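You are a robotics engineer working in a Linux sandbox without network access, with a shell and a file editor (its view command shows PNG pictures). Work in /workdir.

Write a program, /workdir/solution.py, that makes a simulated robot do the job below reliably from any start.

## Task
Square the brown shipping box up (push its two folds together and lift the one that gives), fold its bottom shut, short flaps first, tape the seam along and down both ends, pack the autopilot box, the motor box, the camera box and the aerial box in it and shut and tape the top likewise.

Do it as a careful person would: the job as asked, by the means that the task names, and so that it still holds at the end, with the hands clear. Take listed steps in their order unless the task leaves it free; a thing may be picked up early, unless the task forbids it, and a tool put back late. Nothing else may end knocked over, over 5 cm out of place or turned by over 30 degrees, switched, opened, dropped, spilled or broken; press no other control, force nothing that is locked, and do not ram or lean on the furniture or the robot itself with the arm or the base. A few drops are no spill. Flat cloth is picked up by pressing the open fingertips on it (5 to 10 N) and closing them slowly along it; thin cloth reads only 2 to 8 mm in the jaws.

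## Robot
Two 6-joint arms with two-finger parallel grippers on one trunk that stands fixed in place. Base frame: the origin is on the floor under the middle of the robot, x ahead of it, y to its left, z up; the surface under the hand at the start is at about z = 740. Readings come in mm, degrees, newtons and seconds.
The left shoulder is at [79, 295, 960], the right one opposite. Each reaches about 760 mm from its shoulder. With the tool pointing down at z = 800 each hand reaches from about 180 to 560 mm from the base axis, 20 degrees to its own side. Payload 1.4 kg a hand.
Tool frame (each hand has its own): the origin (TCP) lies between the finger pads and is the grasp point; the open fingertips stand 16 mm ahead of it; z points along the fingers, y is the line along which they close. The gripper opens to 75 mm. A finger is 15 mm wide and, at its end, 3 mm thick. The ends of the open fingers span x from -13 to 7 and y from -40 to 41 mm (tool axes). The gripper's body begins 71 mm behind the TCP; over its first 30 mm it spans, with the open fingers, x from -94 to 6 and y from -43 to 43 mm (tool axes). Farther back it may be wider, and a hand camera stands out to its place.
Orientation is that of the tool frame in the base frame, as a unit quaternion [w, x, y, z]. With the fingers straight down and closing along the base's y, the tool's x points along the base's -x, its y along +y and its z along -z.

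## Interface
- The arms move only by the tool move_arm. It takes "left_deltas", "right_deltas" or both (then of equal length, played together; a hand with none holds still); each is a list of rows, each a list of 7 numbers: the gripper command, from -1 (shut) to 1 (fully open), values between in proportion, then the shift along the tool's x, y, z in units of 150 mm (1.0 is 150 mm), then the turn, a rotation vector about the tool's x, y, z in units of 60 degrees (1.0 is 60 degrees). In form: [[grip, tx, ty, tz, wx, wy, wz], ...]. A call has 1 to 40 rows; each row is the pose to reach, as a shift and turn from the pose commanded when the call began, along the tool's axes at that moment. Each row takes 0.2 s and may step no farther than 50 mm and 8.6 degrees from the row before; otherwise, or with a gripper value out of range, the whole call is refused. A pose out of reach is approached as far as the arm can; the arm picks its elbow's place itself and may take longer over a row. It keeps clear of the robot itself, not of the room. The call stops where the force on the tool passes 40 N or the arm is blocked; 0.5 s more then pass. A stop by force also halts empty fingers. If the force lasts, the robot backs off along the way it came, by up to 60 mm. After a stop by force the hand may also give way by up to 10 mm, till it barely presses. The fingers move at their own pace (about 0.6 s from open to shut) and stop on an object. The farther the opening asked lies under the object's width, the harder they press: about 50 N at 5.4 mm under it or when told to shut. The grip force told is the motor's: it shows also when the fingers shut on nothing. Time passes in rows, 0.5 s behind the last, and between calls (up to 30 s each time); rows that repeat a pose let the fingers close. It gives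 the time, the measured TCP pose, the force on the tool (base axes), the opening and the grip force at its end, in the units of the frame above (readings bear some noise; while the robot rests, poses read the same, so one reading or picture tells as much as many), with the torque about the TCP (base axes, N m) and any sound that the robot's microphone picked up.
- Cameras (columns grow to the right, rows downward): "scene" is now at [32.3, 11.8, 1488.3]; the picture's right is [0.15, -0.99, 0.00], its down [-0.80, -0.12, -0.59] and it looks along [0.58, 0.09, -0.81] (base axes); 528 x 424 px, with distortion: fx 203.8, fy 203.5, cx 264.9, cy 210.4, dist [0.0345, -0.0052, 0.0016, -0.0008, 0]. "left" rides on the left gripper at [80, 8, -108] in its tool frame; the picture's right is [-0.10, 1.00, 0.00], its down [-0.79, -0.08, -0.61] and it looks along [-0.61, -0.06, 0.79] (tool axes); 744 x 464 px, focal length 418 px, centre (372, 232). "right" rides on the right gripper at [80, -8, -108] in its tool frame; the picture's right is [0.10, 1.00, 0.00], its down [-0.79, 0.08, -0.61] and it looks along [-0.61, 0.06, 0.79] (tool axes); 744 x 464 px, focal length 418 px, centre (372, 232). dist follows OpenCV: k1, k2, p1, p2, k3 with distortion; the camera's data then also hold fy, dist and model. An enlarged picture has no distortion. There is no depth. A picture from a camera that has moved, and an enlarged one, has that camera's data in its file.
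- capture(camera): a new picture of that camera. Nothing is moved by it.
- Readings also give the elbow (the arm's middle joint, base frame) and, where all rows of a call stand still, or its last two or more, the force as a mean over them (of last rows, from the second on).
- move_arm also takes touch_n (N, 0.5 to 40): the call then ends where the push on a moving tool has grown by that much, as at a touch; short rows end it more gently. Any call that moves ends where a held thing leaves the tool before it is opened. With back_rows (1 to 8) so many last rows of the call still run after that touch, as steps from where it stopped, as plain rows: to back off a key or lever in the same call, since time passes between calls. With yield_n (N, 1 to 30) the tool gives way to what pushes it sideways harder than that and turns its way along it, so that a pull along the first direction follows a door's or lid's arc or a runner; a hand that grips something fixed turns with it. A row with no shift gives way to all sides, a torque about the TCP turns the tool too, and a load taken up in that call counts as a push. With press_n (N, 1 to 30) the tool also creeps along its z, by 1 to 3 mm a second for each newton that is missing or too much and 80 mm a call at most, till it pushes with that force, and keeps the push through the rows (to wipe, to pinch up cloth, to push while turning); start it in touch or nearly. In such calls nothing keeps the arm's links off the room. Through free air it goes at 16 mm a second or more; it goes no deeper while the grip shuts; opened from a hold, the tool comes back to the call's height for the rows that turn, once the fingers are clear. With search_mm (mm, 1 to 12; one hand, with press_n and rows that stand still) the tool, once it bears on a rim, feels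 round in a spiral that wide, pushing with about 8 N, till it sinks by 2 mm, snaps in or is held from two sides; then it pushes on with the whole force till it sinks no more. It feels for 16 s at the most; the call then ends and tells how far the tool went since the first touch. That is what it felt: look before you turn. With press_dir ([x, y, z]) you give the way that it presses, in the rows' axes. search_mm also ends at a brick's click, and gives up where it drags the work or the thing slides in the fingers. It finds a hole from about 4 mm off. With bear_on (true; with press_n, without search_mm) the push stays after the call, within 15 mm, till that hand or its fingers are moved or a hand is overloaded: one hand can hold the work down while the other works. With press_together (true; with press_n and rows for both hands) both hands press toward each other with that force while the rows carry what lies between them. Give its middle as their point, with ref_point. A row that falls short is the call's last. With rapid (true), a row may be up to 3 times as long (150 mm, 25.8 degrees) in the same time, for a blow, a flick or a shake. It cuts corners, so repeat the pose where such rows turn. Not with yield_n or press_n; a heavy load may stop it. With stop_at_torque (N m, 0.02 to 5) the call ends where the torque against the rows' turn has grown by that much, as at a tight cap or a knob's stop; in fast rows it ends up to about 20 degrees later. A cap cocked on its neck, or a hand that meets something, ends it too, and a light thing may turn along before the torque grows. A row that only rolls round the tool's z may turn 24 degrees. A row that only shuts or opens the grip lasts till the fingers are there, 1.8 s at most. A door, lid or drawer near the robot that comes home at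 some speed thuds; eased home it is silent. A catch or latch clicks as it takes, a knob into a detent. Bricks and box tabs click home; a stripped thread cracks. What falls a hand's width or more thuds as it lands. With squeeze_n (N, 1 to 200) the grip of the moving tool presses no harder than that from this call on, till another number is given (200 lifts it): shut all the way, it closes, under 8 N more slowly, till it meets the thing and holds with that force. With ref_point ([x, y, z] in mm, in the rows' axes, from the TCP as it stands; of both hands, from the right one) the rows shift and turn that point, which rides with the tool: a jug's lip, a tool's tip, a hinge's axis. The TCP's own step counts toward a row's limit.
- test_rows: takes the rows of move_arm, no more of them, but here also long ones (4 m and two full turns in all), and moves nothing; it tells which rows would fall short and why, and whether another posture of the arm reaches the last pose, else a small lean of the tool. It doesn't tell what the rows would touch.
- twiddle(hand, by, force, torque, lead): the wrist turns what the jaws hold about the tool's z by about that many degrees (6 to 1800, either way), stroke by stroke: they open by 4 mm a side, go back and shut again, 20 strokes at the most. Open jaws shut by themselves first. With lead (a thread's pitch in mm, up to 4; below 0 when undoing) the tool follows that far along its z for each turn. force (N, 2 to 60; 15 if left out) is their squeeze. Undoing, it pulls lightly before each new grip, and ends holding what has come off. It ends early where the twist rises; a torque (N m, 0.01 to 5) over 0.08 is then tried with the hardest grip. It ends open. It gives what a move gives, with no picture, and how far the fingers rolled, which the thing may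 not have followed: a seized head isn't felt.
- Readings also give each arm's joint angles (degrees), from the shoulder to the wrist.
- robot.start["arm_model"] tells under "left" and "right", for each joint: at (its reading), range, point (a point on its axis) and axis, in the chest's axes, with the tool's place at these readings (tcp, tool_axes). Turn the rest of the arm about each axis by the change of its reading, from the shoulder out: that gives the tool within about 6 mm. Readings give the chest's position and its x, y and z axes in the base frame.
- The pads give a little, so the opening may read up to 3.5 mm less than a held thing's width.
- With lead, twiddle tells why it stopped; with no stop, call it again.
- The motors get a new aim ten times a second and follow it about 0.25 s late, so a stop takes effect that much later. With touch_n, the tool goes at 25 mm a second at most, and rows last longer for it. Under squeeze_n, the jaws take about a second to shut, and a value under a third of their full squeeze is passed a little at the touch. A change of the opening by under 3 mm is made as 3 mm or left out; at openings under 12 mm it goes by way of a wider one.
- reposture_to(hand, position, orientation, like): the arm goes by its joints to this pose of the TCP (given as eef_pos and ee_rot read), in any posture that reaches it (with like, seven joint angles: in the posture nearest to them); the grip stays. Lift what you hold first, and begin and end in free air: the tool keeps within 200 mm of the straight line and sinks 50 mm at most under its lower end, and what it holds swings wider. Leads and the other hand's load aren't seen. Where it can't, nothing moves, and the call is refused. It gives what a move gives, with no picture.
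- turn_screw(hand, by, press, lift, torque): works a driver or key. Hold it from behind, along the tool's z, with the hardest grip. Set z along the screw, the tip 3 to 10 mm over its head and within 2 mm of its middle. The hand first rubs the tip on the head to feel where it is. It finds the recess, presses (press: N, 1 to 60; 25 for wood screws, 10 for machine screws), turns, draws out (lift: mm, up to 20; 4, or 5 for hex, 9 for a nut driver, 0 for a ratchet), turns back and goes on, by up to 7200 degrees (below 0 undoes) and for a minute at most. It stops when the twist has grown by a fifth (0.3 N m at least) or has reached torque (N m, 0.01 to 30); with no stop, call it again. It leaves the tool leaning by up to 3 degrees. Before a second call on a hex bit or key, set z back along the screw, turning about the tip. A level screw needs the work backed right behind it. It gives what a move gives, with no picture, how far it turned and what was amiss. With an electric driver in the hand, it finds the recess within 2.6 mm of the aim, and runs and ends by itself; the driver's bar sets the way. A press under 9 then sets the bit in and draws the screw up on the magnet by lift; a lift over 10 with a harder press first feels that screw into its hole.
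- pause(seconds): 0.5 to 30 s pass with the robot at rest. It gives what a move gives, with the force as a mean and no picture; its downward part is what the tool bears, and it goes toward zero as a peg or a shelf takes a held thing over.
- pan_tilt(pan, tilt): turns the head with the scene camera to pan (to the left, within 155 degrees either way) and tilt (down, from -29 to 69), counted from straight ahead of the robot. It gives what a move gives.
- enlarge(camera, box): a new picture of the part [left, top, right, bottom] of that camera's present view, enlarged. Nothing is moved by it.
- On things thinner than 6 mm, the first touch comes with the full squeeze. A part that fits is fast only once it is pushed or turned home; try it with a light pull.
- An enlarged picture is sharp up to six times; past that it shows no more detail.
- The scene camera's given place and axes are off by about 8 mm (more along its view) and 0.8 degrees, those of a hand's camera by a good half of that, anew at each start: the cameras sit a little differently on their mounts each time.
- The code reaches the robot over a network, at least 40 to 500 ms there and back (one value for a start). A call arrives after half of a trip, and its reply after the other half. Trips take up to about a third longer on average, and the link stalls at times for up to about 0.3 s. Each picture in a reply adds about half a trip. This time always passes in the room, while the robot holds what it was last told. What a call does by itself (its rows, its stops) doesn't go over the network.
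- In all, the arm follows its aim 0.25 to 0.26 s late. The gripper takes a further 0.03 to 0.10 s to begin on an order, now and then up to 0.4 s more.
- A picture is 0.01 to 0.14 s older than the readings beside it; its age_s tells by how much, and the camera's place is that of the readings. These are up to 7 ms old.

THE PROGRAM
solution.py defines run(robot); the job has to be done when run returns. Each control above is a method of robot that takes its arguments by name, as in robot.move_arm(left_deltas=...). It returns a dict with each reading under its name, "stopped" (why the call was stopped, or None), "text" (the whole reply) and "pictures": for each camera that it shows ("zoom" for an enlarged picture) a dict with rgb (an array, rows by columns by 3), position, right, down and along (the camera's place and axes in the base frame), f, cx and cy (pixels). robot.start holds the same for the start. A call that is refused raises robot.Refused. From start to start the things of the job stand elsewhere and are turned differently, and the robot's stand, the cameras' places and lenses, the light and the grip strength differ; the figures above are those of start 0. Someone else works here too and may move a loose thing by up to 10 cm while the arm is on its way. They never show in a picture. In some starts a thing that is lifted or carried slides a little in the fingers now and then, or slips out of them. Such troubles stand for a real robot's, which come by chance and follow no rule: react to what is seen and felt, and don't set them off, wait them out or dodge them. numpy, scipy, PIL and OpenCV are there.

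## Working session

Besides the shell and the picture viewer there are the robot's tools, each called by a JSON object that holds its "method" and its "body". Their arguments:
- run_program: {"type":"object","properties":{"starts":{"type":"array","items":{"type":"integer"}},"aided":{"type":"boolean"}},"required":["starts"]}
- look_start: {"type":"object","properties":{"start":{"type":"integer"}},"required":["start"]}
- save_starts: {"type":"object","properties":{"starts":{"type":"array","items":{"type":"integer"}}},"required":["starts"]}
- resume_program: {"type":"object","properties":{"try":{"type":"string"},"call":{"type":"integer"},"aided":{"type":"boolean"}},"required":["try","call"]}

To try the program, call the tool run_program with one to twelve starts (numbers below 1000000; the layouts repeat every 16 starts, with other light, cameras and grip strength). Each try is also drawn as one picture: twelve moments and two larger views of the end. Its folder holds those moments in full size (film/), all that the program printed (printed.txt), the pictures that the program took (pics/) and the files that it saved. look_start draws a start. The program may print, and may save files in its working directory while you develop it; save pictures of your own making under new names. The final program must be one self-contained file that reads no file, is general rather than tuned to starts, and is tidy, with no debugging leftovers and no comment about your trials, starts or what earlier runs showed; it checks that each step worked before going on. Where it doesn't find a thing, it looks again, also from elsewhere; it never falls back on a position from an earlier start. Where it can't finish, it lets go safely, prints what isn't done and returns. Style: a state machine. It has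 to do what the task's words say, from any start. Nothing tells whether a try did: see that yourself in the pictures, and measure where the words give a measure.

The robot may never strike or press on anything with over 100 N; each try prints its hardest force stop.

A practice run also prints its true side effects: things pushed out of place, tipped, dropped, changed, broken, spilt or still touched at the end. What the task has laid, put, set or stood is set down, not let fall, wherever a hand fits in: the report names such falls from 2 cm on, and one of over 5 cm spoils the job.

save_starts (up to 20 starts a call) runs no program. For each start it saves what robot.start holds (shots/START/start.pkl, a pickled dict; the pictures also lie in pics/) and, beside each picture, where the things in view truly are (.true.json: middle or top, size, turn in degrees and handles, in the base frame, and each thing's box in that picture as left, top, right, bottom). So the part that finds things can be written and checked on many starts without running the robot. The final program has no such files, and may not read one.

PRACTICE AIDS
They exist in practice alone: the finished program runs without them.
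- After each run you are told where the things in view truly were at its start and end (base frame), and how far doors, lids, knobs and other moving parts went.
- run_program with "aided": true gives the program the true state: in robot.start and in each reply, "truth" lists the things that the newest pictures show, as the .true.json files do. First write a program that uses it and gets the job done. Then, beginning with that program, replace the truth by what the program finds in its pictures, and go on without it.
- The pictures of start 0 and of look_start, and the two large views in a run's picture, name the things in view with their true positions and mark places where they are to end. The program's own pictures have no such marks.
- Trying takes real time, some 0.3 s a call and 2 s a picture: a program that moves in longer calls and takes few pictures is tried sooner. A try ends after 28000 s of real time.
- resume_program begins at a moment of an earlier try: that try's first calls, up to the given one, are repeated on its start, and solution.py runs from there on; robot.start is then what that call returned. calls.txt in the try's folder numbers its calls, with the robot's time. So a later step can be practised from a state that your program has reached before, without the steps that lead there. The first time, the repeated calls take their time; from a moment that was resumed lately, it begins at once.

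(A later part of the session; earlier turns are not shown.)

{"method": "run_program", "body": {"starts": [304,305,306,307,308,309,310,311,312,313,314,315], "aided": true}}

```text
start 304: the program ran to its end; ended at 3655 s after 2332 calls; force stops 0; side effects: none; picture: runs/095_start304/film.png
truly, at the start (base frame, mm): brown shipping box middle [480.0, -45.0, 742.0], turned -90.0 degrees; autopilot box middle [521.0, 154.0, 755.0], turned -159.0 degrees; brown shipping box inside top [435.0, -45.0, 818.0], turned -90.0 degrees; motor box middle [712.0, 251.0, 760.0], turned 121.0 degrees; camera box middle [673.0, 111.0, 757.0], turned 44.0 degrees; aerial box middle [602.0, 276.0, 755.0], turned -121.0 degrees; brown shipping box back bottom flap middle [391.0, -195.0, 751.0], turned to 0.0 degrees (shut 90.0, open 0.0); brown shipping box front bottom flap middle [391.0, -45.0, 742.0], turned to 0.0 degrees (shut 90.0, open 0.0); brown shipping box left bottom flap middle [395.0, -10.0, 748.0], turned to 0.0 degrees (shut 90.0, open 0.0); brown shipping box back wall middle [480.0, -195.0, 751.0], turned to 178.0 degrees (shut 90.0, open 0.0); brown shipping box left wall middle [480.0, -10.0, 748.0], turned to 2.0 degrees (shut 90.0, open 0.0); brown shipping box back top flap middle [569.0, -195.0, 751.0], turned to 0.0 degrees (shut 90.0, open 0.0); brown shipping box front top flap middle [569.0, -45.0, 742.0], turned to 0.0 degrees (shut 90.0, open 0.0); brown shipping box left top flap middle [565.0, -10.0, 748.0], turned to 0.0 degrees (shut 90.0, open 0.0)
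truly, at the end (base frame, mm): brown shipping box middle [559.0, -73.0, 792.0], turned -43.0 degrees; camera box middle [527.0, -196.0, 765.0], turned -43.0 degrees; aerial box middle [576.0, -133.0, 762.0], turned 142.0 degrees
truly, parts that move: brown shipping box back bottom flap turns from 90 (shut) to 0 (open) degrees: 0 at the start, 0 to 90.4 on the way, 90 at the end; brown shipping box front bottom flap turns from 90 (shut) to 0 (open) degrees: 0 at the start, -0.9 to 90.4 on the way, 90 at the end; brown shipping box left bottom flap turns from 90 (shut) to 0 (open) degrees: 0 at the start, -0.5 to 148.9 on the way, 89.7 at the end; brown shipping box back wall turns from 90 (shut) to 0 (open) degrees: 178 at the start, 45 to 178 on the way, 90.3 at the end; brown shipping box left wall turns from 90 (shut) to 0 (open) degrees: 2 at the start, 2 to 135 on the way, 89.7 at the end; brown shipping box back top flap turns from 90 (shut) to 0 (open) degrees: 0 at the start, -9.9 to 90.3 on the way, 90 at the end; brown shipping box front top flap turns from 90 (shut) to 0 (open) degrees: 0 at the start, -7.7 to 90.3 on the way, 90.3 at the end; brown shipping box left top flap turns from 90 (shut) to 0 (open) degrees: 0 at the start, -1.6 to 143.6 on the way, 90 at the end

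start 305: the program ran to its end; ended at 1226 s after 761 calls; force stops 0; side effects: none; picture: runs/095_start305/film.png
truly, at the start (base frame, mm): autopilot box middle [307.0, 15.0, 755.0], turned -75.0 degrees; brown shipping box inside top [377.0, -313.0, 818.0], turned -1.0 degrees; motor box middle [243.0, -93.0, 760.0], turned -96.0 degrees; camera box middle [407.0, 35.0, 757.0], turned 126.0 degrees; aerial box middle [556.0, 53.0, 755.0], turned -120.0 degrees; brown shipping box left bottom flap middle [341.0, -353.0, 748.0], turned to 0.0 degrees (shut 90.0, open 0.0); brown shipping box left wall middle [343.0, -268.0, 748.0], turned to 2.0 degrees (shut 90.0, open 0.0); brown shipping box front bottom flap middle [376.0, -357.0, 742.0], turned to 0.0 degrees (shut 90.0, open 0.0); brown shipping box left top flap middle [344.0, -183.0, 748.0], turned to 0.0 degrees (shut 90.0, open 0.0); brown shipping box front top flap middle [379.0, -179.0, 742.0], turned to 0.0 degrees (shut 90.0, open 0.0); brown shipping box back bottom flap middle [526.0, -359.0, 751.0], turned to 0.0 degrees (shut 90.0, open 0.0); brown shipping box back wall middle [528.0, -270.0, 751.0], turned to 178.0 degrees (shut 90.0, open 0.0); brown shipping box back top flap middle [529.0, -182.0, 751.0], turned to 0.0 degrees (shut 90.0, open 0.0); red tape gun middle [420.0, -653.0, 769.0], turned -20.0 degrees; leaflet middle [775.0, -405.0, 873.0], turned -83.0 degrees
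truly, at the end (base frame, mm): brown shipping box middle [507.0, -56.0, 792.0], turned -39.0 degrees; brown shipping box inside top [459.0, -116.0, 748.0], turned -39.0 degrees; camera box middle [481.0, -181.0, 765.0], turned -40.0 degrees; aerial box middle [531.0, -113.0, 762.0], turned -29.0 degrees
truly, parts that move: brown shipping box left bottom flap turns from 90 (shut) to 0 (open) degrees: 0 at the start, -0.5 to 152.3 on the way, 89.7 at the end; brown shipping box left wall turns from 90 (shut) to 0 (open) degrees: 2 at the start, 2 to 135 on the way, 90.3 at the end; brown shipping box front bottom flap turns from 90 (shut) to 0 (open) degrees: 0 at the start, -0.8 to 90.3 on the way, 90 at the end; brown shipping box left top flap turns from 90 (shut) to 0 (open) degrees: 0 at the start, -1.6 to 143.6 on the way, 90 at the end; brown shipping box front top flap turns from 90 (shut) to 0 (open) degrees: 0 at the start, -13.9 to 90.3 on the way, 90.3 at the end; brown shipping box back bottom flap turns from 90 (shut) to 0 (open) degrees: 0 at the start, 0 to 90.3 on the way, 90 at the end; brown shipping box back wall turns from 90 (shut) to 0 (open) degrees: 178 at the start, 45 to 178 on the way, 89.7 at the end; brown shipping box back top flap turns from 90 (shut) to 0 (open) degrees: 0 at the start, -10.6 to 90.3 on the way, 90 at the end
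clear: a move was stopped: stopped in row 17 (left hand): the held thing left the tool; the commanded pose is now the measured one
clear: the camera box is no longer where it was
ready_gun: a move was stopped: stopped in row 3 (right hand): the held thing left the tool; the commanded pose is now the measured one

start 306: the program ran to its end; ended at 1516 s after 1128 calls; force stops 0; side effects: none; picture: runs/095_start306/film.png
truly, at the start (base frame, mm): brown shipping box middle [433.0, -257.0, 742.0], turned -90.0 degrees; autopilot box middle [479.0, 141.0, 755.0], turned -3.0 degrees; brown shipping box inside top [389.0, -258.0, 818.0], turned -90.0 degrees; motor box middle [324.0, 155.0, 760.0], turned 19.0 degrees; camera box middle [385.0, -77.0, 757.0], turned 33.0 degrees; aerial box middle [539.0, 46.0, 755.0], turned -146.0 degrees; brown shipping box back bottom flap middle [346.0, -408.0, 751.0], turned to 0.0 degrees (shut 90.0, open 0.0); brown shipping box front bottom flap middle [345.0, -258.0, 742.0], turned to 0.0 degrees (shut 90.0, open 0.0); brown shipping box back wall middle [435.0, -407.0, 751.0], turned to 178.0 degrees (shut 90.0, open 0.0); brown shipping box left bottom flap middle [348.0, -223.0, 748.0], turned to 0.0 degrees (shut 90.0, open 0.0); brown shipping box left wall middle [433.0, -222.0, 748.0], turned to 2.0 degrees (shut 90.0, open 0.0); brown shipping box back top flap middle [523.0, -406.0, 751.0], turned to 0.0 degrees (shut 90.0, open 0.0); brown shipping box front top flap middle [522.0, -257.0, 742.0], turned to 0.0 degrees (shut 90.0, open 0.0); brown shipping box left top flap middle [518.0, -221.0, 748.0], turned to 0.0 degrees (shut 90.0, open 0.0); red tape gun middle [458.0,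 -627.0, 769.0], turned 10.0 degrees; leaflet middle [741.0, -241.0, 873.0], turned -94.0 degrees
truly, at the end (base frame, mm): brown shipping box middle [507.0, -57.0, 792.0], turned -38.0 degrees; brown shipping box inside top [460.0, -117.0, 748.0], turned -38.0 degrees; camera box middle [489.0, -179.0, 765.0], turned 140.0 degrees; aerial box middle [531.0, -116.0, 762.0], turned 146.0 degrees
truly, parts that move: brown shipping box back bottom flap turns from 90 (shut) to 0 (open) degrees: 0 at the start, -1.8 to 90.4 on the way, 90 at the end; brown shipping box front bottom flap turns from 90 (shut) to 0 (open) degrees: 0 at the start, -1.6 to 90.3 on the way, 90 at the end; brown shipping box back wall turns from 90 (shut) to 0 (open) degrees: 178 at the start, 45 to 178 on the way, 90 at the end; brown shipping box left bottom flap turns from 90 (shut) to 0 (open) degrees: 0 at the start, -2.1 to 153.8 on the way, 89.7 at the end; brown shipping box left wall turns from 90 (shut) to 0 (open) degrees: 2 at the start, 2 to 135 on the way, 90 at the end; brown shipping box back top flap turns from 90 (shut) to 0 (open) degrees: 0 at the start, -10.6 to 90.3 on the way, 90 at the end; brown shipping box front top flap turns from 90 (shut) to 0 (open) degrees: 0 at the start, -7.6 to 90.3 on the way, 90.3 at the end; brown shipping box left top flap turns from 90 (shut) to 0 (open) degrees: 0 at the start, -1.5 to 143.5 on the way, 90 at the end
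clear: a move was stopped: stopped in row 4 (left hand): the held thing left the tool; the commanded pose is now the measured one
clear: the autopilot box is no longer where it was

start 307: the program ran to its end; ended at 2903 s after 2149 calls; force stops 0; side effects: none; picture: runs/095_start307/film.png
truly, at the start (base frame, mm): brown shipping box middle [433.0, -64.0, 742.0], turned -90.0 degrees; autopilot box middle [334.0, 151.0, 755.0], turned 113.0 degrees; brown shipping box inside top [389.0, -64.0, 818.0], turned -90.0 degrees; motor box middle [576.0, 230.0, 760.0], turned 79.0 degrees; camera box middle [478.0, 144.0, 757.0], turned 5.0 degrees; aerial box middle [615.0, 132.0, 755.0], turned -86.0 degrees; brown shipping box left bottom flap middle [348.0, -29.0, 748.0], turned to 0.0 degrees (shut 90.0, open 0.0); brown shipping box front bottom flap middle [344.0, -64.0, 742.0], turned to 0.0 degrees (shut 90.0, open 0.0); brown shipping box left wall middle [433.0, -29.0, 748.0], turned to 2.0 degrees (shut 90.0, open 0.0); brown shipping box back bottom flap middle [344.0, -214.0, 751.0], turned to 0.0 degrees (shut 90.0, open 0.0); brown shipping box back wall middle [433.0, -214.0, 751.0], turned to 178.0 degrees (shut 90.0, open 0.0); brown shipping box left top flap middle [518.0, -29.0, 748.0], turned to 0.0 degrees (shut 90.0, open 0.0); brown shipping box front top flap middle [522.0, -64.0, 742.0], turned to 0.0 degrees (shut 90.0, open 0.0); brown shipping box back top flap middle [522.0, -214.0, 751.0], turned to 0.0 degrees (shut 90.0, open 0.0)
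truly, at the end (base frame, mm): brown shipping box middle [545.0, -59.0, 792.0], turned -43.0 degrees; brown shipping box inside top [493.0, -115.0, 748.0], turned -43.0 degrees; camera box middle [508.0, -185.0, 765.0], turned -37.0 degrees; aerial box middle [563.0, -118.0, 762.0], turned 144.0 degrees
truly, parts that move: brown shipping box left bottom flap turns from 90 (shut) to 0 (open) degrees: 0 at the start, -0.2 to 150.4 on the way, 89.7 at the end; brown shipping box front bottom flap turns from 90 (shut) to 0 (open) degrees: 0 at the start, -0.4 to 90.3 on the way, 90 at the end; brown shipping box left wall turns from 90 (shut) to 0 (open) degrees: 2 at the start, 2 to 135 on the way, 90.2 at the end; brown shipping box back bottom flap turns from 90 (shut) to 0 (open) degrees: 0 at the start, 0 to 90.3 on the way, 90 at the end; brown shipping box back wall turns from 90 (shut) to 0 (open) degrees: 178 at the start, 45 to 178 on the way, 89.8 at the end; brown shipping box left top flap turns from 90 (shut) to 0 (open) degrees: 0 at the start, -1 to 143.6 on the way, 90 at the end; brown shipping box front top flap turns from 90 (shut) to 0 (open) degrees: 0 at the start, -8 to 90.3 on the way, 90.3 at the end; brown shipping box back top flap turns from 90 (shut) to 0 (open) degrees: 0 at the start, -10 to 90.3 on the way, 90.3 at the end
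clear: the autopilot box is no longer where it was
tape: a move was stopped: stopped in row 8 (right hand): the held thing left the tool; the commanded pose is now the measured one
tape: a move was stopped: stopped in row 4 (right hand): the held thing left the tool; the commanded pose is now the measured one
tape_seam: the roller does not find the box
not done: shut its top, tape its top, put the tape gun back

start 308: the program ran to its end; ended at 3314 s after 2545 calls; force stops 0; side effects: none; picture: runs/095_start308/film.png
truly, at the start (base frame, mm): brown shipping box middle [406.0, -73.0, 742.0], turned -60.0 degrees; autopilot box middle [319.0, 166.0, 755.0], turned 80.0 degrees; brown shipping box inside top [367.0, -96.0, 818.0], turned -60.0 degrees; motor box middle [428.0, 308.0, 760.0], turned 86.0 degrees; camera box middle [342.0, 288.0, 757.0], turned -178.0 degrees; aerial box middle [480.0, 168.0, 755.0], turned -115.0 degrees; brown shipping box left bottom flap middle [315.0, -86.0, 748.0], turned to 0.0 degrees (shut 90.0, open 0.0); brown shipping box front bottom flap middle [329.0, -118.0, 742.0], turned to 0.0 degrees (shut 90.0, open 0.0); brown shipping box left wall middle [388.0, -43.0, 748.0], turned to 2.0 degrees (shut 90.0, open 0.0); brown shipping box left top flap middle [461.0, 0.0, 748.0], turned to 0.0 degrees (shut 90.0, open 0.0); brown shipping box back bottom flap middle [405.0, -247.0, 751.0], turned to 0.0 degrees (shut 90.0, open 0.0); brown shipping box front top flap middle [482.0, -28.0, 742.0], turned to 0.0 degrees (shut 90.0, open 0.0); brown shipping box back wall middle [482.0, -202.0, 751.0], turned to 178.0 degrees (shut 90.0, open 0.0); brown shipping box back top flap middle [558.0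, -157.0, 751.0], turned to 0.0 degrees (shut 90.0, open 0.0)
truly, at the end (base frame, mm): brown shipping box middle [566.0, -75.0, 792.0], turned -44.0 degrees; camera box middle [528.0, -193.0, 765.0], turned 138.0 degrees; aerial box middle [579.0, -133.0, 762.0], turned -38.0 degrees
truly, parts that move: brown shipping box left bottom flap turns from 90 (shut) to 0 (open) degrees: 0 at the start, -0.5 to 152.7 on the way, 89.7 at the end; brown shipping box front bottom flap turns from 90 (shut) to 0 (open) degrees: 0 at the start, -1 to 90.3 on the way, 90 at the end; brown shipping box left wall turns from 90 (shut) to 0 (open) degrees: 2 at the start, 2 to 135 on the way, 90.1 at the end; brown shipping box left top flap turns from 90 (shut) to 0 (open) degrees: 0 at the start, -1.5 to 143.6 on the way, 90 at the end; brown shipping box back bottom flap turns from 90 (shut) to 0 (open) degrees: 0 at the start, 0 to 90.3 on the way, 90 at the end; brown shipping box front top flap turns from 90 (shut) to 0 (open) degrees: 0 at the start, -8 to 90.3 on the way, 90.3 at the end; brown shipping box back wall turns from 90 (shut) to 0 (open) degrees: 178 at the start, 45 to 178 on the way, 89.9 at the end; brown shipping box back top flap turns from 90 (shut) to 0 (open) degrees: 0 at the start, -9.8 to 90.3 on the way, 90 at the end
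clear: the aerial box is no longer where it was
tape_end: a move was stopped: it would meet the robot
not done: shut its top, tape its top, put the tape gun back

start 309: the program ran to its end; ended at 3301 s after 2449 calls; force stops 0; side effects: none; picture: runs/095_start309/film.png
truly, at the start (base frame, mm): brown shipping box middle [365.0, -161.0, 742.0], turned -78.0 degrees; autopilot box middle [351.0, 182.0, 755.0], turned -93.0 degrees; brown shipping box inside top [321.0, -170.0, 818.0], turned -78.0 degrees; motor box middle [647.0, 125.0, 760.0], turned 15.0 degrees; camera box middle [528.0, 95.0, 757.0], turned -65.0 degrees; aerial box middle [477.0, 302.0, 755.0], turned -38.0 degrees; brown shipping box left bottom flap middle [274.0, -144.0, 748.0], turned to 0.0 degrees (shut 90.0, open 0.0); brown shipping box left wall middle [357.0, -126.0, 748.0], turned to 2.0 degrees (shut 90.0, open 0.0); brown shipping box front bottom flap middle [278.0, -179.0, 742.0], turned to 0.0 degrees (shut 90.0, open 0.0); brown shipping box left top flap middle [441.0, -109.0, 748.0], turned to 0.0 degrees (shut 90.0, open 0.0); brown shipping box front top flap middle [452.0, -142.0, 742.0], turned to 0.0 degrees (shut 90.0, open 0.0); brown shipping box back bottom flap middle [309.0, -326.0, 751.0], turned to 0.0 degrees (shut 90.0, open 0.0); brown shipping box back wall middle [396.0, -307.0, 751.0], turned to 178.0 degrees (shut 90.0, open 0.0); brown shipping box back top flap middle [483.0, -289.0, 751.0], turned to 0.0 degrees (shut 90.0, open 0.0)
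truly, at the end (base frame, mm): brown shipping box middle [554.0, -70.0, 792.0], turned -42.0 degrees; camera box middle [524.0, -193.0, 765.0], turned -41.0 degrees; aerial box middle [572.0, -133.0, 762.0], turned -36.0 degrees
truly, parts that move: brown shipping box left bottom flap turns from 90 (shut) to 0 (open) degrees: 0 at the start, -1 to 149.1 on the way, 89.7 at the end; brown shipping box left wall turns from 90 (shut) to 0 (open) degrees: 2 at the start, 2 to 135 on the way, 89.5 at the end; brown shipping box front bottom flap turns from 90 (shut) to 0 (open) degrees: 0 at the start, -1 to 90.4 on the way, 90 at the end; brown shipping box left top flap turns from 90 (shut) to 0 (open) degrees: 0 at the start, -1.5 to 143 on the way, 90 at the end; brown shipping box front top flap turns from 90 (shut) to 0 (open) degrees: 0 at the start, -8.5 to 90.3 on the way, 90.3 at the end; brown shipping box back bottom flap turns from 90 (shut) to 0 (open) degrees: 0 at the start, 0 to 90.4 on the way, 90 at the end; brown shipping box back wall turns from 90 (shut) to 0 (open) degrees: 178 at the start, 45 to 178 on the way, 90.5 at the end; brown shipping box back top flap turns from 90 (shut) to 0 (open) degrees: 0 at the start, -10.3 to 90.3 on the way, 90 at the end
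not done: shut its top, tape its top, put the tape gun back

start 310: the program ran to its end; ended at 3294 s after 2521 calls; force stops 0; side effects: none; picture: runs/095_start310/film.png
truly, at the start (base frame, mm): autopilot box middle [461.0, -108.0, 755.0], turned 83.0 degrees; brown shipping box inside top [236.0, -174.0, 818.0], turned -76.0 degrees; motor box middle [404.0, 94.0, 760.0], turned 108.0 degrees; camera box middle [302.0, 110.0, 757.0], turned 57.0 degrees; aerial box middle [573.0, 82.0, 755.0], turned -11.0 degrees; brown shipping box back top flap middle [401.0, -288.0, 751.0], turned to 0.0 degrees (shut 90.0, open 0.0); brown shipping box back wall middle [314.0, -309.0, 751.0], turned to 178.0 degrees (shut 90.0, open 0.0); brown shipping box back bottom flap middle [228.0, -330.0, 751.0], turned to 0.0 degrees (shut 90.0, open 0.0); brown shipping box front top flap middle [365.0, -143.0, 742.0], turned to 0.0 degrees (shut 90.0, open 0.0); brown shipping box left top flap middle [353.0, -109.0, 748.0], turned to 0.0 degrees (shut 90.0, open 0.0); brown shipping box left wall middle [271.0, -129.0, 748.0], turned to 2.0 degrees (shut 90.0, open 0.0); brown shipping box front bottom flap middle [193.0, -184.0, 742.0], turned to 0.0 degrees (shut 90.0, open 0.0); red tape gun middle [417.0, -525.0, 769.0], turned -4.0 degrees; brown shipping box left bottom flap middle [188.0, -149.0, 748.0], turned to 0.0 degrees (shut 90.0, open 0.0); leaflet middle [699.0, -212.0, 873.0], turned -78.0 degrees
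truly, at the end (base frame, mm): brown shipping box middle [541.0, -66.0, 792.0], turned -40.0 degrees; camera box middle [514.0, -190.0, 765.0], turned -38.0 degrees; aerial box middle [559.0, -122.0, 762.0], turned -34.0 degrees
truly, parts that move: brown shipping box back top flap turns from 90 (shut) to 0 (open) degrees: 0 at the start, -10.3 to 90.3 on the way, 90 at the end; brown shipping box back wall turns from 90 (shut) to 0 (open) degrees: 178 at the start, 45 to 178 on the way, 89.8 at the end; brown shipping box back bottom flap turns from 90 (shut) to 0 (open) degrees: 0 at the start, 0 to 90.4 on the way, 90 at the end; brown shipping box front top flap turns from 90 (shut) to 0 (open) degrees: 0 at the start, -8 to 90.3 on the way, 90.3 at the end; brown shipping box left top flap turns from 90 (shut) to 0 (open) degrees: 0 at the start, -1.5 to 143.6 on the way, 90 at the end; brown shipping box left wall turns from 90 (shut) to 0 (open) degrees: 2 at the start, 2 to 135 on the way, 90.2 at the end; brown shipping box front bottom flap turns from 90 (shut) to 0 (open) degrees: 0 at the start, -0.2 to 90.4 on the way, 90 at the end; brown shipping box left bottom flap turns from 90 (shut) to 0 (open) degrees: 0 at the start, -0.1 to 152.8 on the way, 89.7 at the end
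not done: shut its top, tape its top, put the tape gun back

start 311: the program ran to its end; ended at 3218 s after 2203 calls; force stops 0; side effects: none; picture: runs/095_start311/film.png
truly, at the start (base frame, mm): brown shipping box middle [517.0, -101.0, 742.0], turned -82.0 degrees; autopilot box middle [574.0, 237.0, 755.0], turned 15.0 degrees; brown shipping box inside top [473.0, -108.0, 818.0], turned -82.0 degrees; motor box middle [379.0, 159.0, 760.0], turned -34.0 degrees; camera box middle [491.0, 110.0, 757.0], turned 153.0 degrees; aerial box middle [610.0, 133.0, 755.0], turned 28.0 degrees; brown shipping box left bottom flap middle [428.0, -78.0, 748.0], turned to 0.0 degrees (shut 90.0, open 0.0); brown shipping box front bottom flap middle [429.0, -114.0, 742.0], turned to 0.0 degrees (shut 90.0, open 0.0); brown shipping box left wall middle [512.0, -67.0, 748.0], turned to 2.0 degrees (shut 90.0, open 0.0); brown shipping box back bottom flap middle [450.0, -262.0, 751.0], turned to 0.0 degrees (shut 90.0, open 0.0); brown shipping box right bottom flap middle [458.0, -296.0, 744.0], turned to -0.0 degrees (shut 90.0, open 0.0); brown shipping box back wall middle [538.0, -250.0, 751.0], turned to 178.0 degrees (shut 90.0, open 0.0); brown shipping box left top flap middle [596.0, -55.0, 748.0], turned to 0.0 degrees (shut 90.0, open 0.0); brown shipping box front top flap middle [605.0, -89.0, 742.0], turned to 0.0 degrees (shut 90.0, open 0.0)
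truly, at the end (base frame, mm): brown shipping box middle [543.0, -60.0, 792.0], turned -44.0 degrees; brown shipping box inside top [489.0, -115.0, 748.0], turned -44.0 degrees; camera box middle [507.0, -186.0, 765.0], turned 145.0 degrees; aerial box middle [560.0, -116.0, 762.0], turned -42.0 degrees
truly, parts that move: brown shipping box left bottom flap turns from 90 (shut) to 0 (open) degrees: 0 at the start, -0.3 to 155.5 on the way, 89.7 at the end; brown shipping box front bottom flap turns from 90 (shut) to 0 (open) degrees: 0 at the start, -0.6 to 90.4 on the way, 90 at the end; brown shipping box left wall turns from 90 (shut) to 0 (open) degrees: 2 at the start, 2 to 135 on the way, 90.4 at the end; brown shipping box back bottom flap turns from 90 (shut) to 0 (open) degrees: 0 at the start, 0 to 90.5 on the way, 90 at the end; brown shipping box right bottom flap turns from 90 (shut) to 0 (open) degrees: -0 at the start, -0.2 to 157.6 on the way, 89.7 at the end; brown shipping box back wall turns from 90 (shut) to 0 (open) degrees: 178 at the start, 45 to 178 on the way, 89.6 at the end; brown shipping box left top flap turns from 90 (shut) to 0 (open) degrees: 0 at the start, -1.5 to 143.6 on the way, 90 at the end; brown shipping box front top flap turns from 90 (shut) to 0 (open) degrees: 0 at the start, -7.6 to 90.3 on the way, 90.3 at the end
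check_tape: a move was stopped: stopped in row 2 (right hand): the held thing left the tool; the commanded pose is now the measured one
ready_gun: the tape gun has been moved
ready_gun: the tape gun was missed
ready_gun: the tape gun was missed
not done: shut its top, tape its top, put the tape gun back

start 312: the program ran to its end; ended at 3293 s after 2080 calls; force stops 0; side effects: none; picture: runs/095_start312/film.png
truly, at the start (base frame, mm): brown shipping box middle [432.0, -5.0, 742.0], turned -74.0 degrees; autopilot box middle [319.0, 204.0, 755.0], turned -103.0 degrees; brown shipping box inside top [389.0, -17.0, 818.0], turned -74.0 degrees; motor box middle [700.0, 182.0, 760.0], turned 86.0 degrees; camera box middle [434.0, 303.0, 757.0], turned -150.0 degrees; aerial box middle [536.0, 270.0, 755.0], turned 127.0 degrees; brown shipping box front bottom flap middle [346.0, -29.0, 742.0], turned to 0.0 degrees (shut 90.0, open 0.0); brown shipping box back bottom flap middle [387.0, -173.0, 751.0], turned to 0.0 degrees (shut 90.0, open 0.0); brown shipping box left bottom flap middle [341.0, 6.0, 748.0], turned to 0.0 degrees (shut 90.0, open 0.0); brown shipping box back wall middle [472.0, -149.0, 751.0], turned to 178.0 degrees (shut 90.0, open 0.0); brown shipping box left wall middle [423.0, 29.0, 748.0], turned to 2.0 degrees (shut 90.0, open 0.0); brown shipping box front top flap middle [518.0, 19.0, 742.0], turned to 0.0 degrees (shut 90.0, open 0.0); brown shipping box left top flap middle [504.0, 52.0, 748.0], turned to 0.0 degrees (shut 90.0, open 0.0); brown shipping box back top flap middle [558.0, -125.0, 751.0], turned to 0.0 degrees (shut 90.0, open 0.0); red tape gun middle [488.0, -440.0, 769.0], turned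 -5.0 degrees
truly, at the end (base frame, mm): brown shipping box middle [544.0, -64.0, 792.0], turned -43.0 degrees; camera box middle [509.0, -184.0, 765.0], turned 139.0 degrees; aerial box middle [564.0, -124.0, 762.0], turned 143.0 degrees
truly, parts that move: brown shipping box front bottom flap turns from 90 (shut) to 0 (open) degrees: 0 at the start, -0.1 to 90.3 on the way, 90 at the end; brown shipping box back bottom flap turns from 90 (shut) to 0 (open) degrees: 0 at the start, -0.2 to 90.3 on the way, 90 at the end; brown shipping box left bottom flap turns from 90 (shut) to 0 (open) degrees: 0 at the start, -0.7 to 151.2 on the way, 89.7 at the end; brown shipping box back wall turns from 90 (shut) to 0 (open) degrees: 178 at the start, 45 to 178 on the way, 89.9 at the end; brown shipping box left wall turns from 90 (shut) to 0 (open) degrees: 2 at the start, 2 to 135 on the way, 90.1 at the end; brown shipping box front top flap turns from 90 (shut) to 0 (open) degrees: 0 at the start, -7.8 to 90.3 on the way, 90.3 at the end; brown shipping box left top flap turns from 90 (shut) to 0 (open) degrees: 0 at the start, -0.7 to 143.5 on the way, 90 at the end; brown shipping box back top flap turns from 90 (shut) to 0 (open) degrees: 0 at the start, -10.1 to 90.3 on the way, 89.9 at the end
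tape_seam: the roller does not find the box
tape_seam: the roller does not find the box
tape: a move was stopped: stopped in row 5 (right hand): the held thing left the tool; the commanded pose is now the measured one
tape: a move was stopped: stopped in row 4 (right hand): the held thing left the tool; the commanded pose is now the measured one
tape_seam: the roller does not find the box
not done: shut its top, tape its top, put the tape gun back

start 313: the program ran to its end; ended at 3471 s after 2479 calls; force stops 0; side effects: none; picture: runs/095_start313/film.png
truly, at the start (base frame, mm): brown shipping box middle [439.0, -217.0, 742.0], turned -60.0 degrees; autopilot box middle [618.0, 56.0, 755.0], turned 27.0 degrees; brown shipping box inside top [400.0, -239.0, 818.0], turned -60.0 degrees; motor box middle [471.0, -26.0, 760.0], turned -90.0 degrees; camera box middle [331.0, 7.0, 757.0], turned -120.0 degrees; aerial box middle [367.0, 169.0, 755.0], turned 8.0 degrees; brown shipping box left bottom flap middle [348.0, -229.0, 748.0], turned to 0.0 degrees (shut 90.0, open 0.0); brown shipping box front bottom flap middle [362.0, -261.0, 742.0], turned to 0.0 degrees (shut 90.0, open 0.0); brown shipping box left wall middle [422.0, -187.0, 748.0], turned to 2.0 degrees (shut 90.0, open 0.0); brown shipping box back bottom flap middle [437.0, -391.0, 751.0], turned to 0.0 degrees (shut 90.0, open 0.0); brown shipping box left top flap middle [495.0, -144.0, 748.0], turned to 0.0 degrees (shut 90.0, open 0.0); brown shipping box back wall middle [514.0, -347.0, 751.0], turned to 178.0 degrees (shut 90.0, open 0.0); brown shipping box front top flap middle [516.0, -173.0, 742.0], turned to 0.0 degrees (shut 90.0, open 0.0); brown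 shipping box back top flap middle [591.0, -303.0, 751.0], turned to 0.0 degrees (shut 90.0, open 0.0)
truly, at the end (base frame, mm): brown shipping box middle [551.0, -69.0, 792.0], turned -41.0 degrees; camera box middle [521.0, -188.0, 765.0], turned 139.0 degrees; aerial box middle [572.0, -126.0, 762.0], turned -35.0 degrees
truly, parts that move: brown shipping box left bottom flap turns from 90 (shut) to 0 (open) degrees: 0 at the start, -0.6 to 153.3 on the way, 89.7 at the end; brown shipping box front bottom flap turns from 90 (shut) to 0 (open) degrees: 0 at the start, 0 to 90.3 on the way, 90 at the end; brown shipping box left wall turns from 90 (shut) to 0 (open) degrees: 2 at the start, 2 to 135 on the way, 90.4 at the end; brown shipping box back bottom flap turns from 90 (shut) to 0 (open) degrees: 0 at the start, -0.2 to 90.4 on the way, 90 at the end; brown shipping box left top flap turns from 90 (shut) to 0 (open) degrees: 0 at the start, -1.5 to 143.5 on the way, 90 at the end; brown shipping box back wall turns from 90 (shut) to 0 (open) degrees: 178 at the start, 45 to 178 on the way, 89.6 at the end; brown shipping box front top flap turns from 90 (shut) to 0 (open) degrees: 0 at the start, -7.6 to 90.3 on the way, 90.3 at the end; brown shipping box back top flap turns from 90 (shut) to 0 (open) degrees: 0 at the start, -10.9 to 90.3 on the way, 90 at the end
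clear: the camera box is no longer where it was
tape_seam: the roller does not find the box
not done: shut its top, tape its top, put the tape gun back

start 314: the program ran to its end; ended at 3665 s after 2388 calls; force stops 0; side effects: none; picture: runs/095_start314/film.png
truly, at the start (base frame, mm): brown shipping box middle [344.0, -114.0, 742.0], turned -5.0 degrees; autopilot box middle [303.0, 138.0, 755.0], turned -158.0 degrees; brown shipping box inside top [340.0, -159.0, 818.0], turned -5.0 degrees; motor box middle [379.0, 233.0, 760.0], turned -9.0 degrees; camera box middle [422.0, 124.0, 757.0], turned -176.0 degrees; aerial box middle [539.0, 126.0, 755.0], turned 7.0 degrees; brown shipping box left wall middle [309.0, -111.0, 748.0], turned to 2.0 degrees (shut 90.0, open 0.0); brown shipping box left bottom flap middle [301.0, -196.0, 748.0], turned to 0.0 degrees (shut 90.0, open 0.0); brown shipping box front bottom flap middle [336.0, -203.0, 742.0], turned to 0.0 degrees (shut 90.0, open 0.0); brown shipping box left top flap middle [317.0, -26.0, 748.0], turned to 0.0 degrees (shut 90.0, open 0.0); brown shipping box front top flap middle [352.0, -26.0, 742.0], turned to 0.0 degrees (shut 90.0, open 0.0); brown shipping box back wall middle [493.0, -128.0, 751.0], turned to 178.0 degrees (shut 90.0, open 0.0); brown shipping box back bottom flap middle [485.0, -217.0, 751.0], turned to 0.0 degrees (shut 90.0, open 0.0); brown shipping box back top flap middle [502.0, -40.0, 751.0], turned to 0.0 degrees (shut 90.0, open 0.0); brown shipping box right top flap middle [536.0, -47.0, 744.0], turned to -0.0 degrees (shut 90.0, open 0.0); red tape gun middle [414.0, -470.0, 769.0], turned -10.0 degrees
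truly, at the end (base frame, mm): brown shipping box middle [524.0, -66.0, 792.0], turned -39.0 degrees; camera box middle [499.0, -191.0, 765.0], turned -37.0 degrees; aerial box middle [543.0, -124.0, 762.0], turned -30.0 degrees
truly, parts that move: brown shipping box left wall turns from 90 (shut) to 0 (open) degrees: 2 at the start, 2 to 135 on the way, 90.4 at the end; brown shipping box left bottom flap turns from 90 (shut) to 0 (open) degrees: 0 at the start, -1.2 to 151.7 on the way, 89.7 at the end; brown shipping box front bottom flap turns from 90 (shut) to 0 (open) degrees: 0 at the start, -0.1 to 90.3 on the way, 90 at the end; brown shipping box left top flap turns from 90 (shut) to 0 (open) degrees: 0 at the start, -1.5 to 143.6 on the way, 90 at the end; brown shipping box front top flap turns from 90 (shut) to 0 (open) degrees: 0 at the start, -7.7 to 90.3 on the way, 90.3 at the end; brown shipping box back wall turns from 90 (shut) to 0 (open) degrees: 178 at the start, 45 to 178 on the way, 89.6 at the end; brown shipping box back bottom flap turns from 90 (shut) to 0 (open) degrees: 0 at the start, -1.5 to 90.4 on the way, 90 at the end; brown shipping box back top flap turns from 90 (shut) to 0 (open) degrees: 0 at the start, -10.4 to 90.3 on the way, 89.9 at the end
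pack: the autopilot box is no longer where it was
check_tape: a move was stopped: stopped in row 1 (right hand): the held thing left the tool; the commanded pose is now the measured one
check_tape: a move was stopped: stopped in row 40 (right hand): the held thing left the tool; the commanded pose is now the measured one
not done: shut its top, tape its top, put the tape gun back

start 315: the program ran to its end; ended at 4006 s after 2538 calls; force stops 1, the hardest at 40 N; side effects: none; picture: runs/095_start315/film.png
truly, at the start (base frame, mm): autopilot box middle [427.0, 19.0, 755.0], turned -172.0 degrees; brown shipping box inside top [377.0, -229.0, 818.0], turned -101.0 degrees; motor box middle [641.0, 4.0, 760.0], turned -121.0 degrees; camera box middle [499.0, 112.0, 757.0], turned 165.0 degrees; aerial box middle [611.0, 157.0, 755.0], turned -99.0 degrees; brown shipping box front bottom flap middle [333.0, -221.0, 742.0], turned to 0.0 degrees (shut 90.0, open 0.0); brown shipping box left bottom flap middle [343.0, -187.0, 748.0], turned to 0.0 degrees (shut 90.0, open 0.0); brown shipping box back bottom flap middle [305.0, -368.0, 751.0], turned to 0.0 degrees (shut 90.0, open 0.0); brown shipping box left wall middle [427.0, -203.0, 748.0], turned to 2.0 degrees (shut 90.0, open 0.0); brown shipping box back wall middle [392.0, -384.0, 751.0], turned to 178.0 degrees (shut 90.0, open 0.0); brown shipping box left top flap middle [510.0, -218.0, 748.0], turned to 0.0 degrees (shut 90.0, open 0.0); brown shipping box front top flap middle [508.0, -254.0, 742.0], turned to 0.0 degrees (shut 90.0, open 0.0); brown shipping box back top flap middle [480.0, -401.0, 751.0], turned to 0.0 degrees (shut 90.0, open 0.0)
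truly, at the end (base frame, mm): brown shipping box middle [549.0, -73.0, 792.0], turned -42.0 degrees; camera box middle [516.0, -196.0, 765.0], turned -40.0 degrees; aerial box middle [564.0, -133.0, 762.0], turned 143.0 degrees
truly, parts that move: brown shipping box front bottom flap turns from 90 (shut) to 0 (open) degrees: 0 at the start, 0 to 90.5 on the way, 90 at the end; brown shipping box left bottom flap turns from 90 (shut) to 0 (open) degrees: 0 at the start, -0.7 to 151.8 on the way, 89.7 at the end; brown shipping box back bottom flap turns from 90 (shut) to 0 (open) degrees: 0 at the start, 0 to 90.6 on the way, 90 at the end; brown shipping box left wall turns from 90 (shut) to 0 (open) degrees: 2 at the start, 2 to 135 on the way, 90.2 at the end; brown shipping box back wall turns from 90 (shut) to 0 (open) degrees: 178 at the start, 45 to 178 on the way, 89.8 at the end; brown shipping box left top flap turns from 90 (shut) to 0 (open) degrees: 0 at the start, -1.5 to 143.5 on the way, 90 at the end; brown shipping box front top flap turns from 90 (shut) to 0 (open) degrees: 0 at the start, -7.7 to 90.3 on the way, 90.3 at the end; brown shipping box back top flap turns from 90 (shut) to 0 (open) degrees: 0 at the start, -8.4 to 90.3 on the way, 90 at the end
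ready_gun: a move was stopped: stopped in row 5 (right hand): the force on the tool passed its limit at 40 N (the readings are from after the stop); the commanded pose is now the measured one
not done: shut its top, tape its top, put the tape gun back
```

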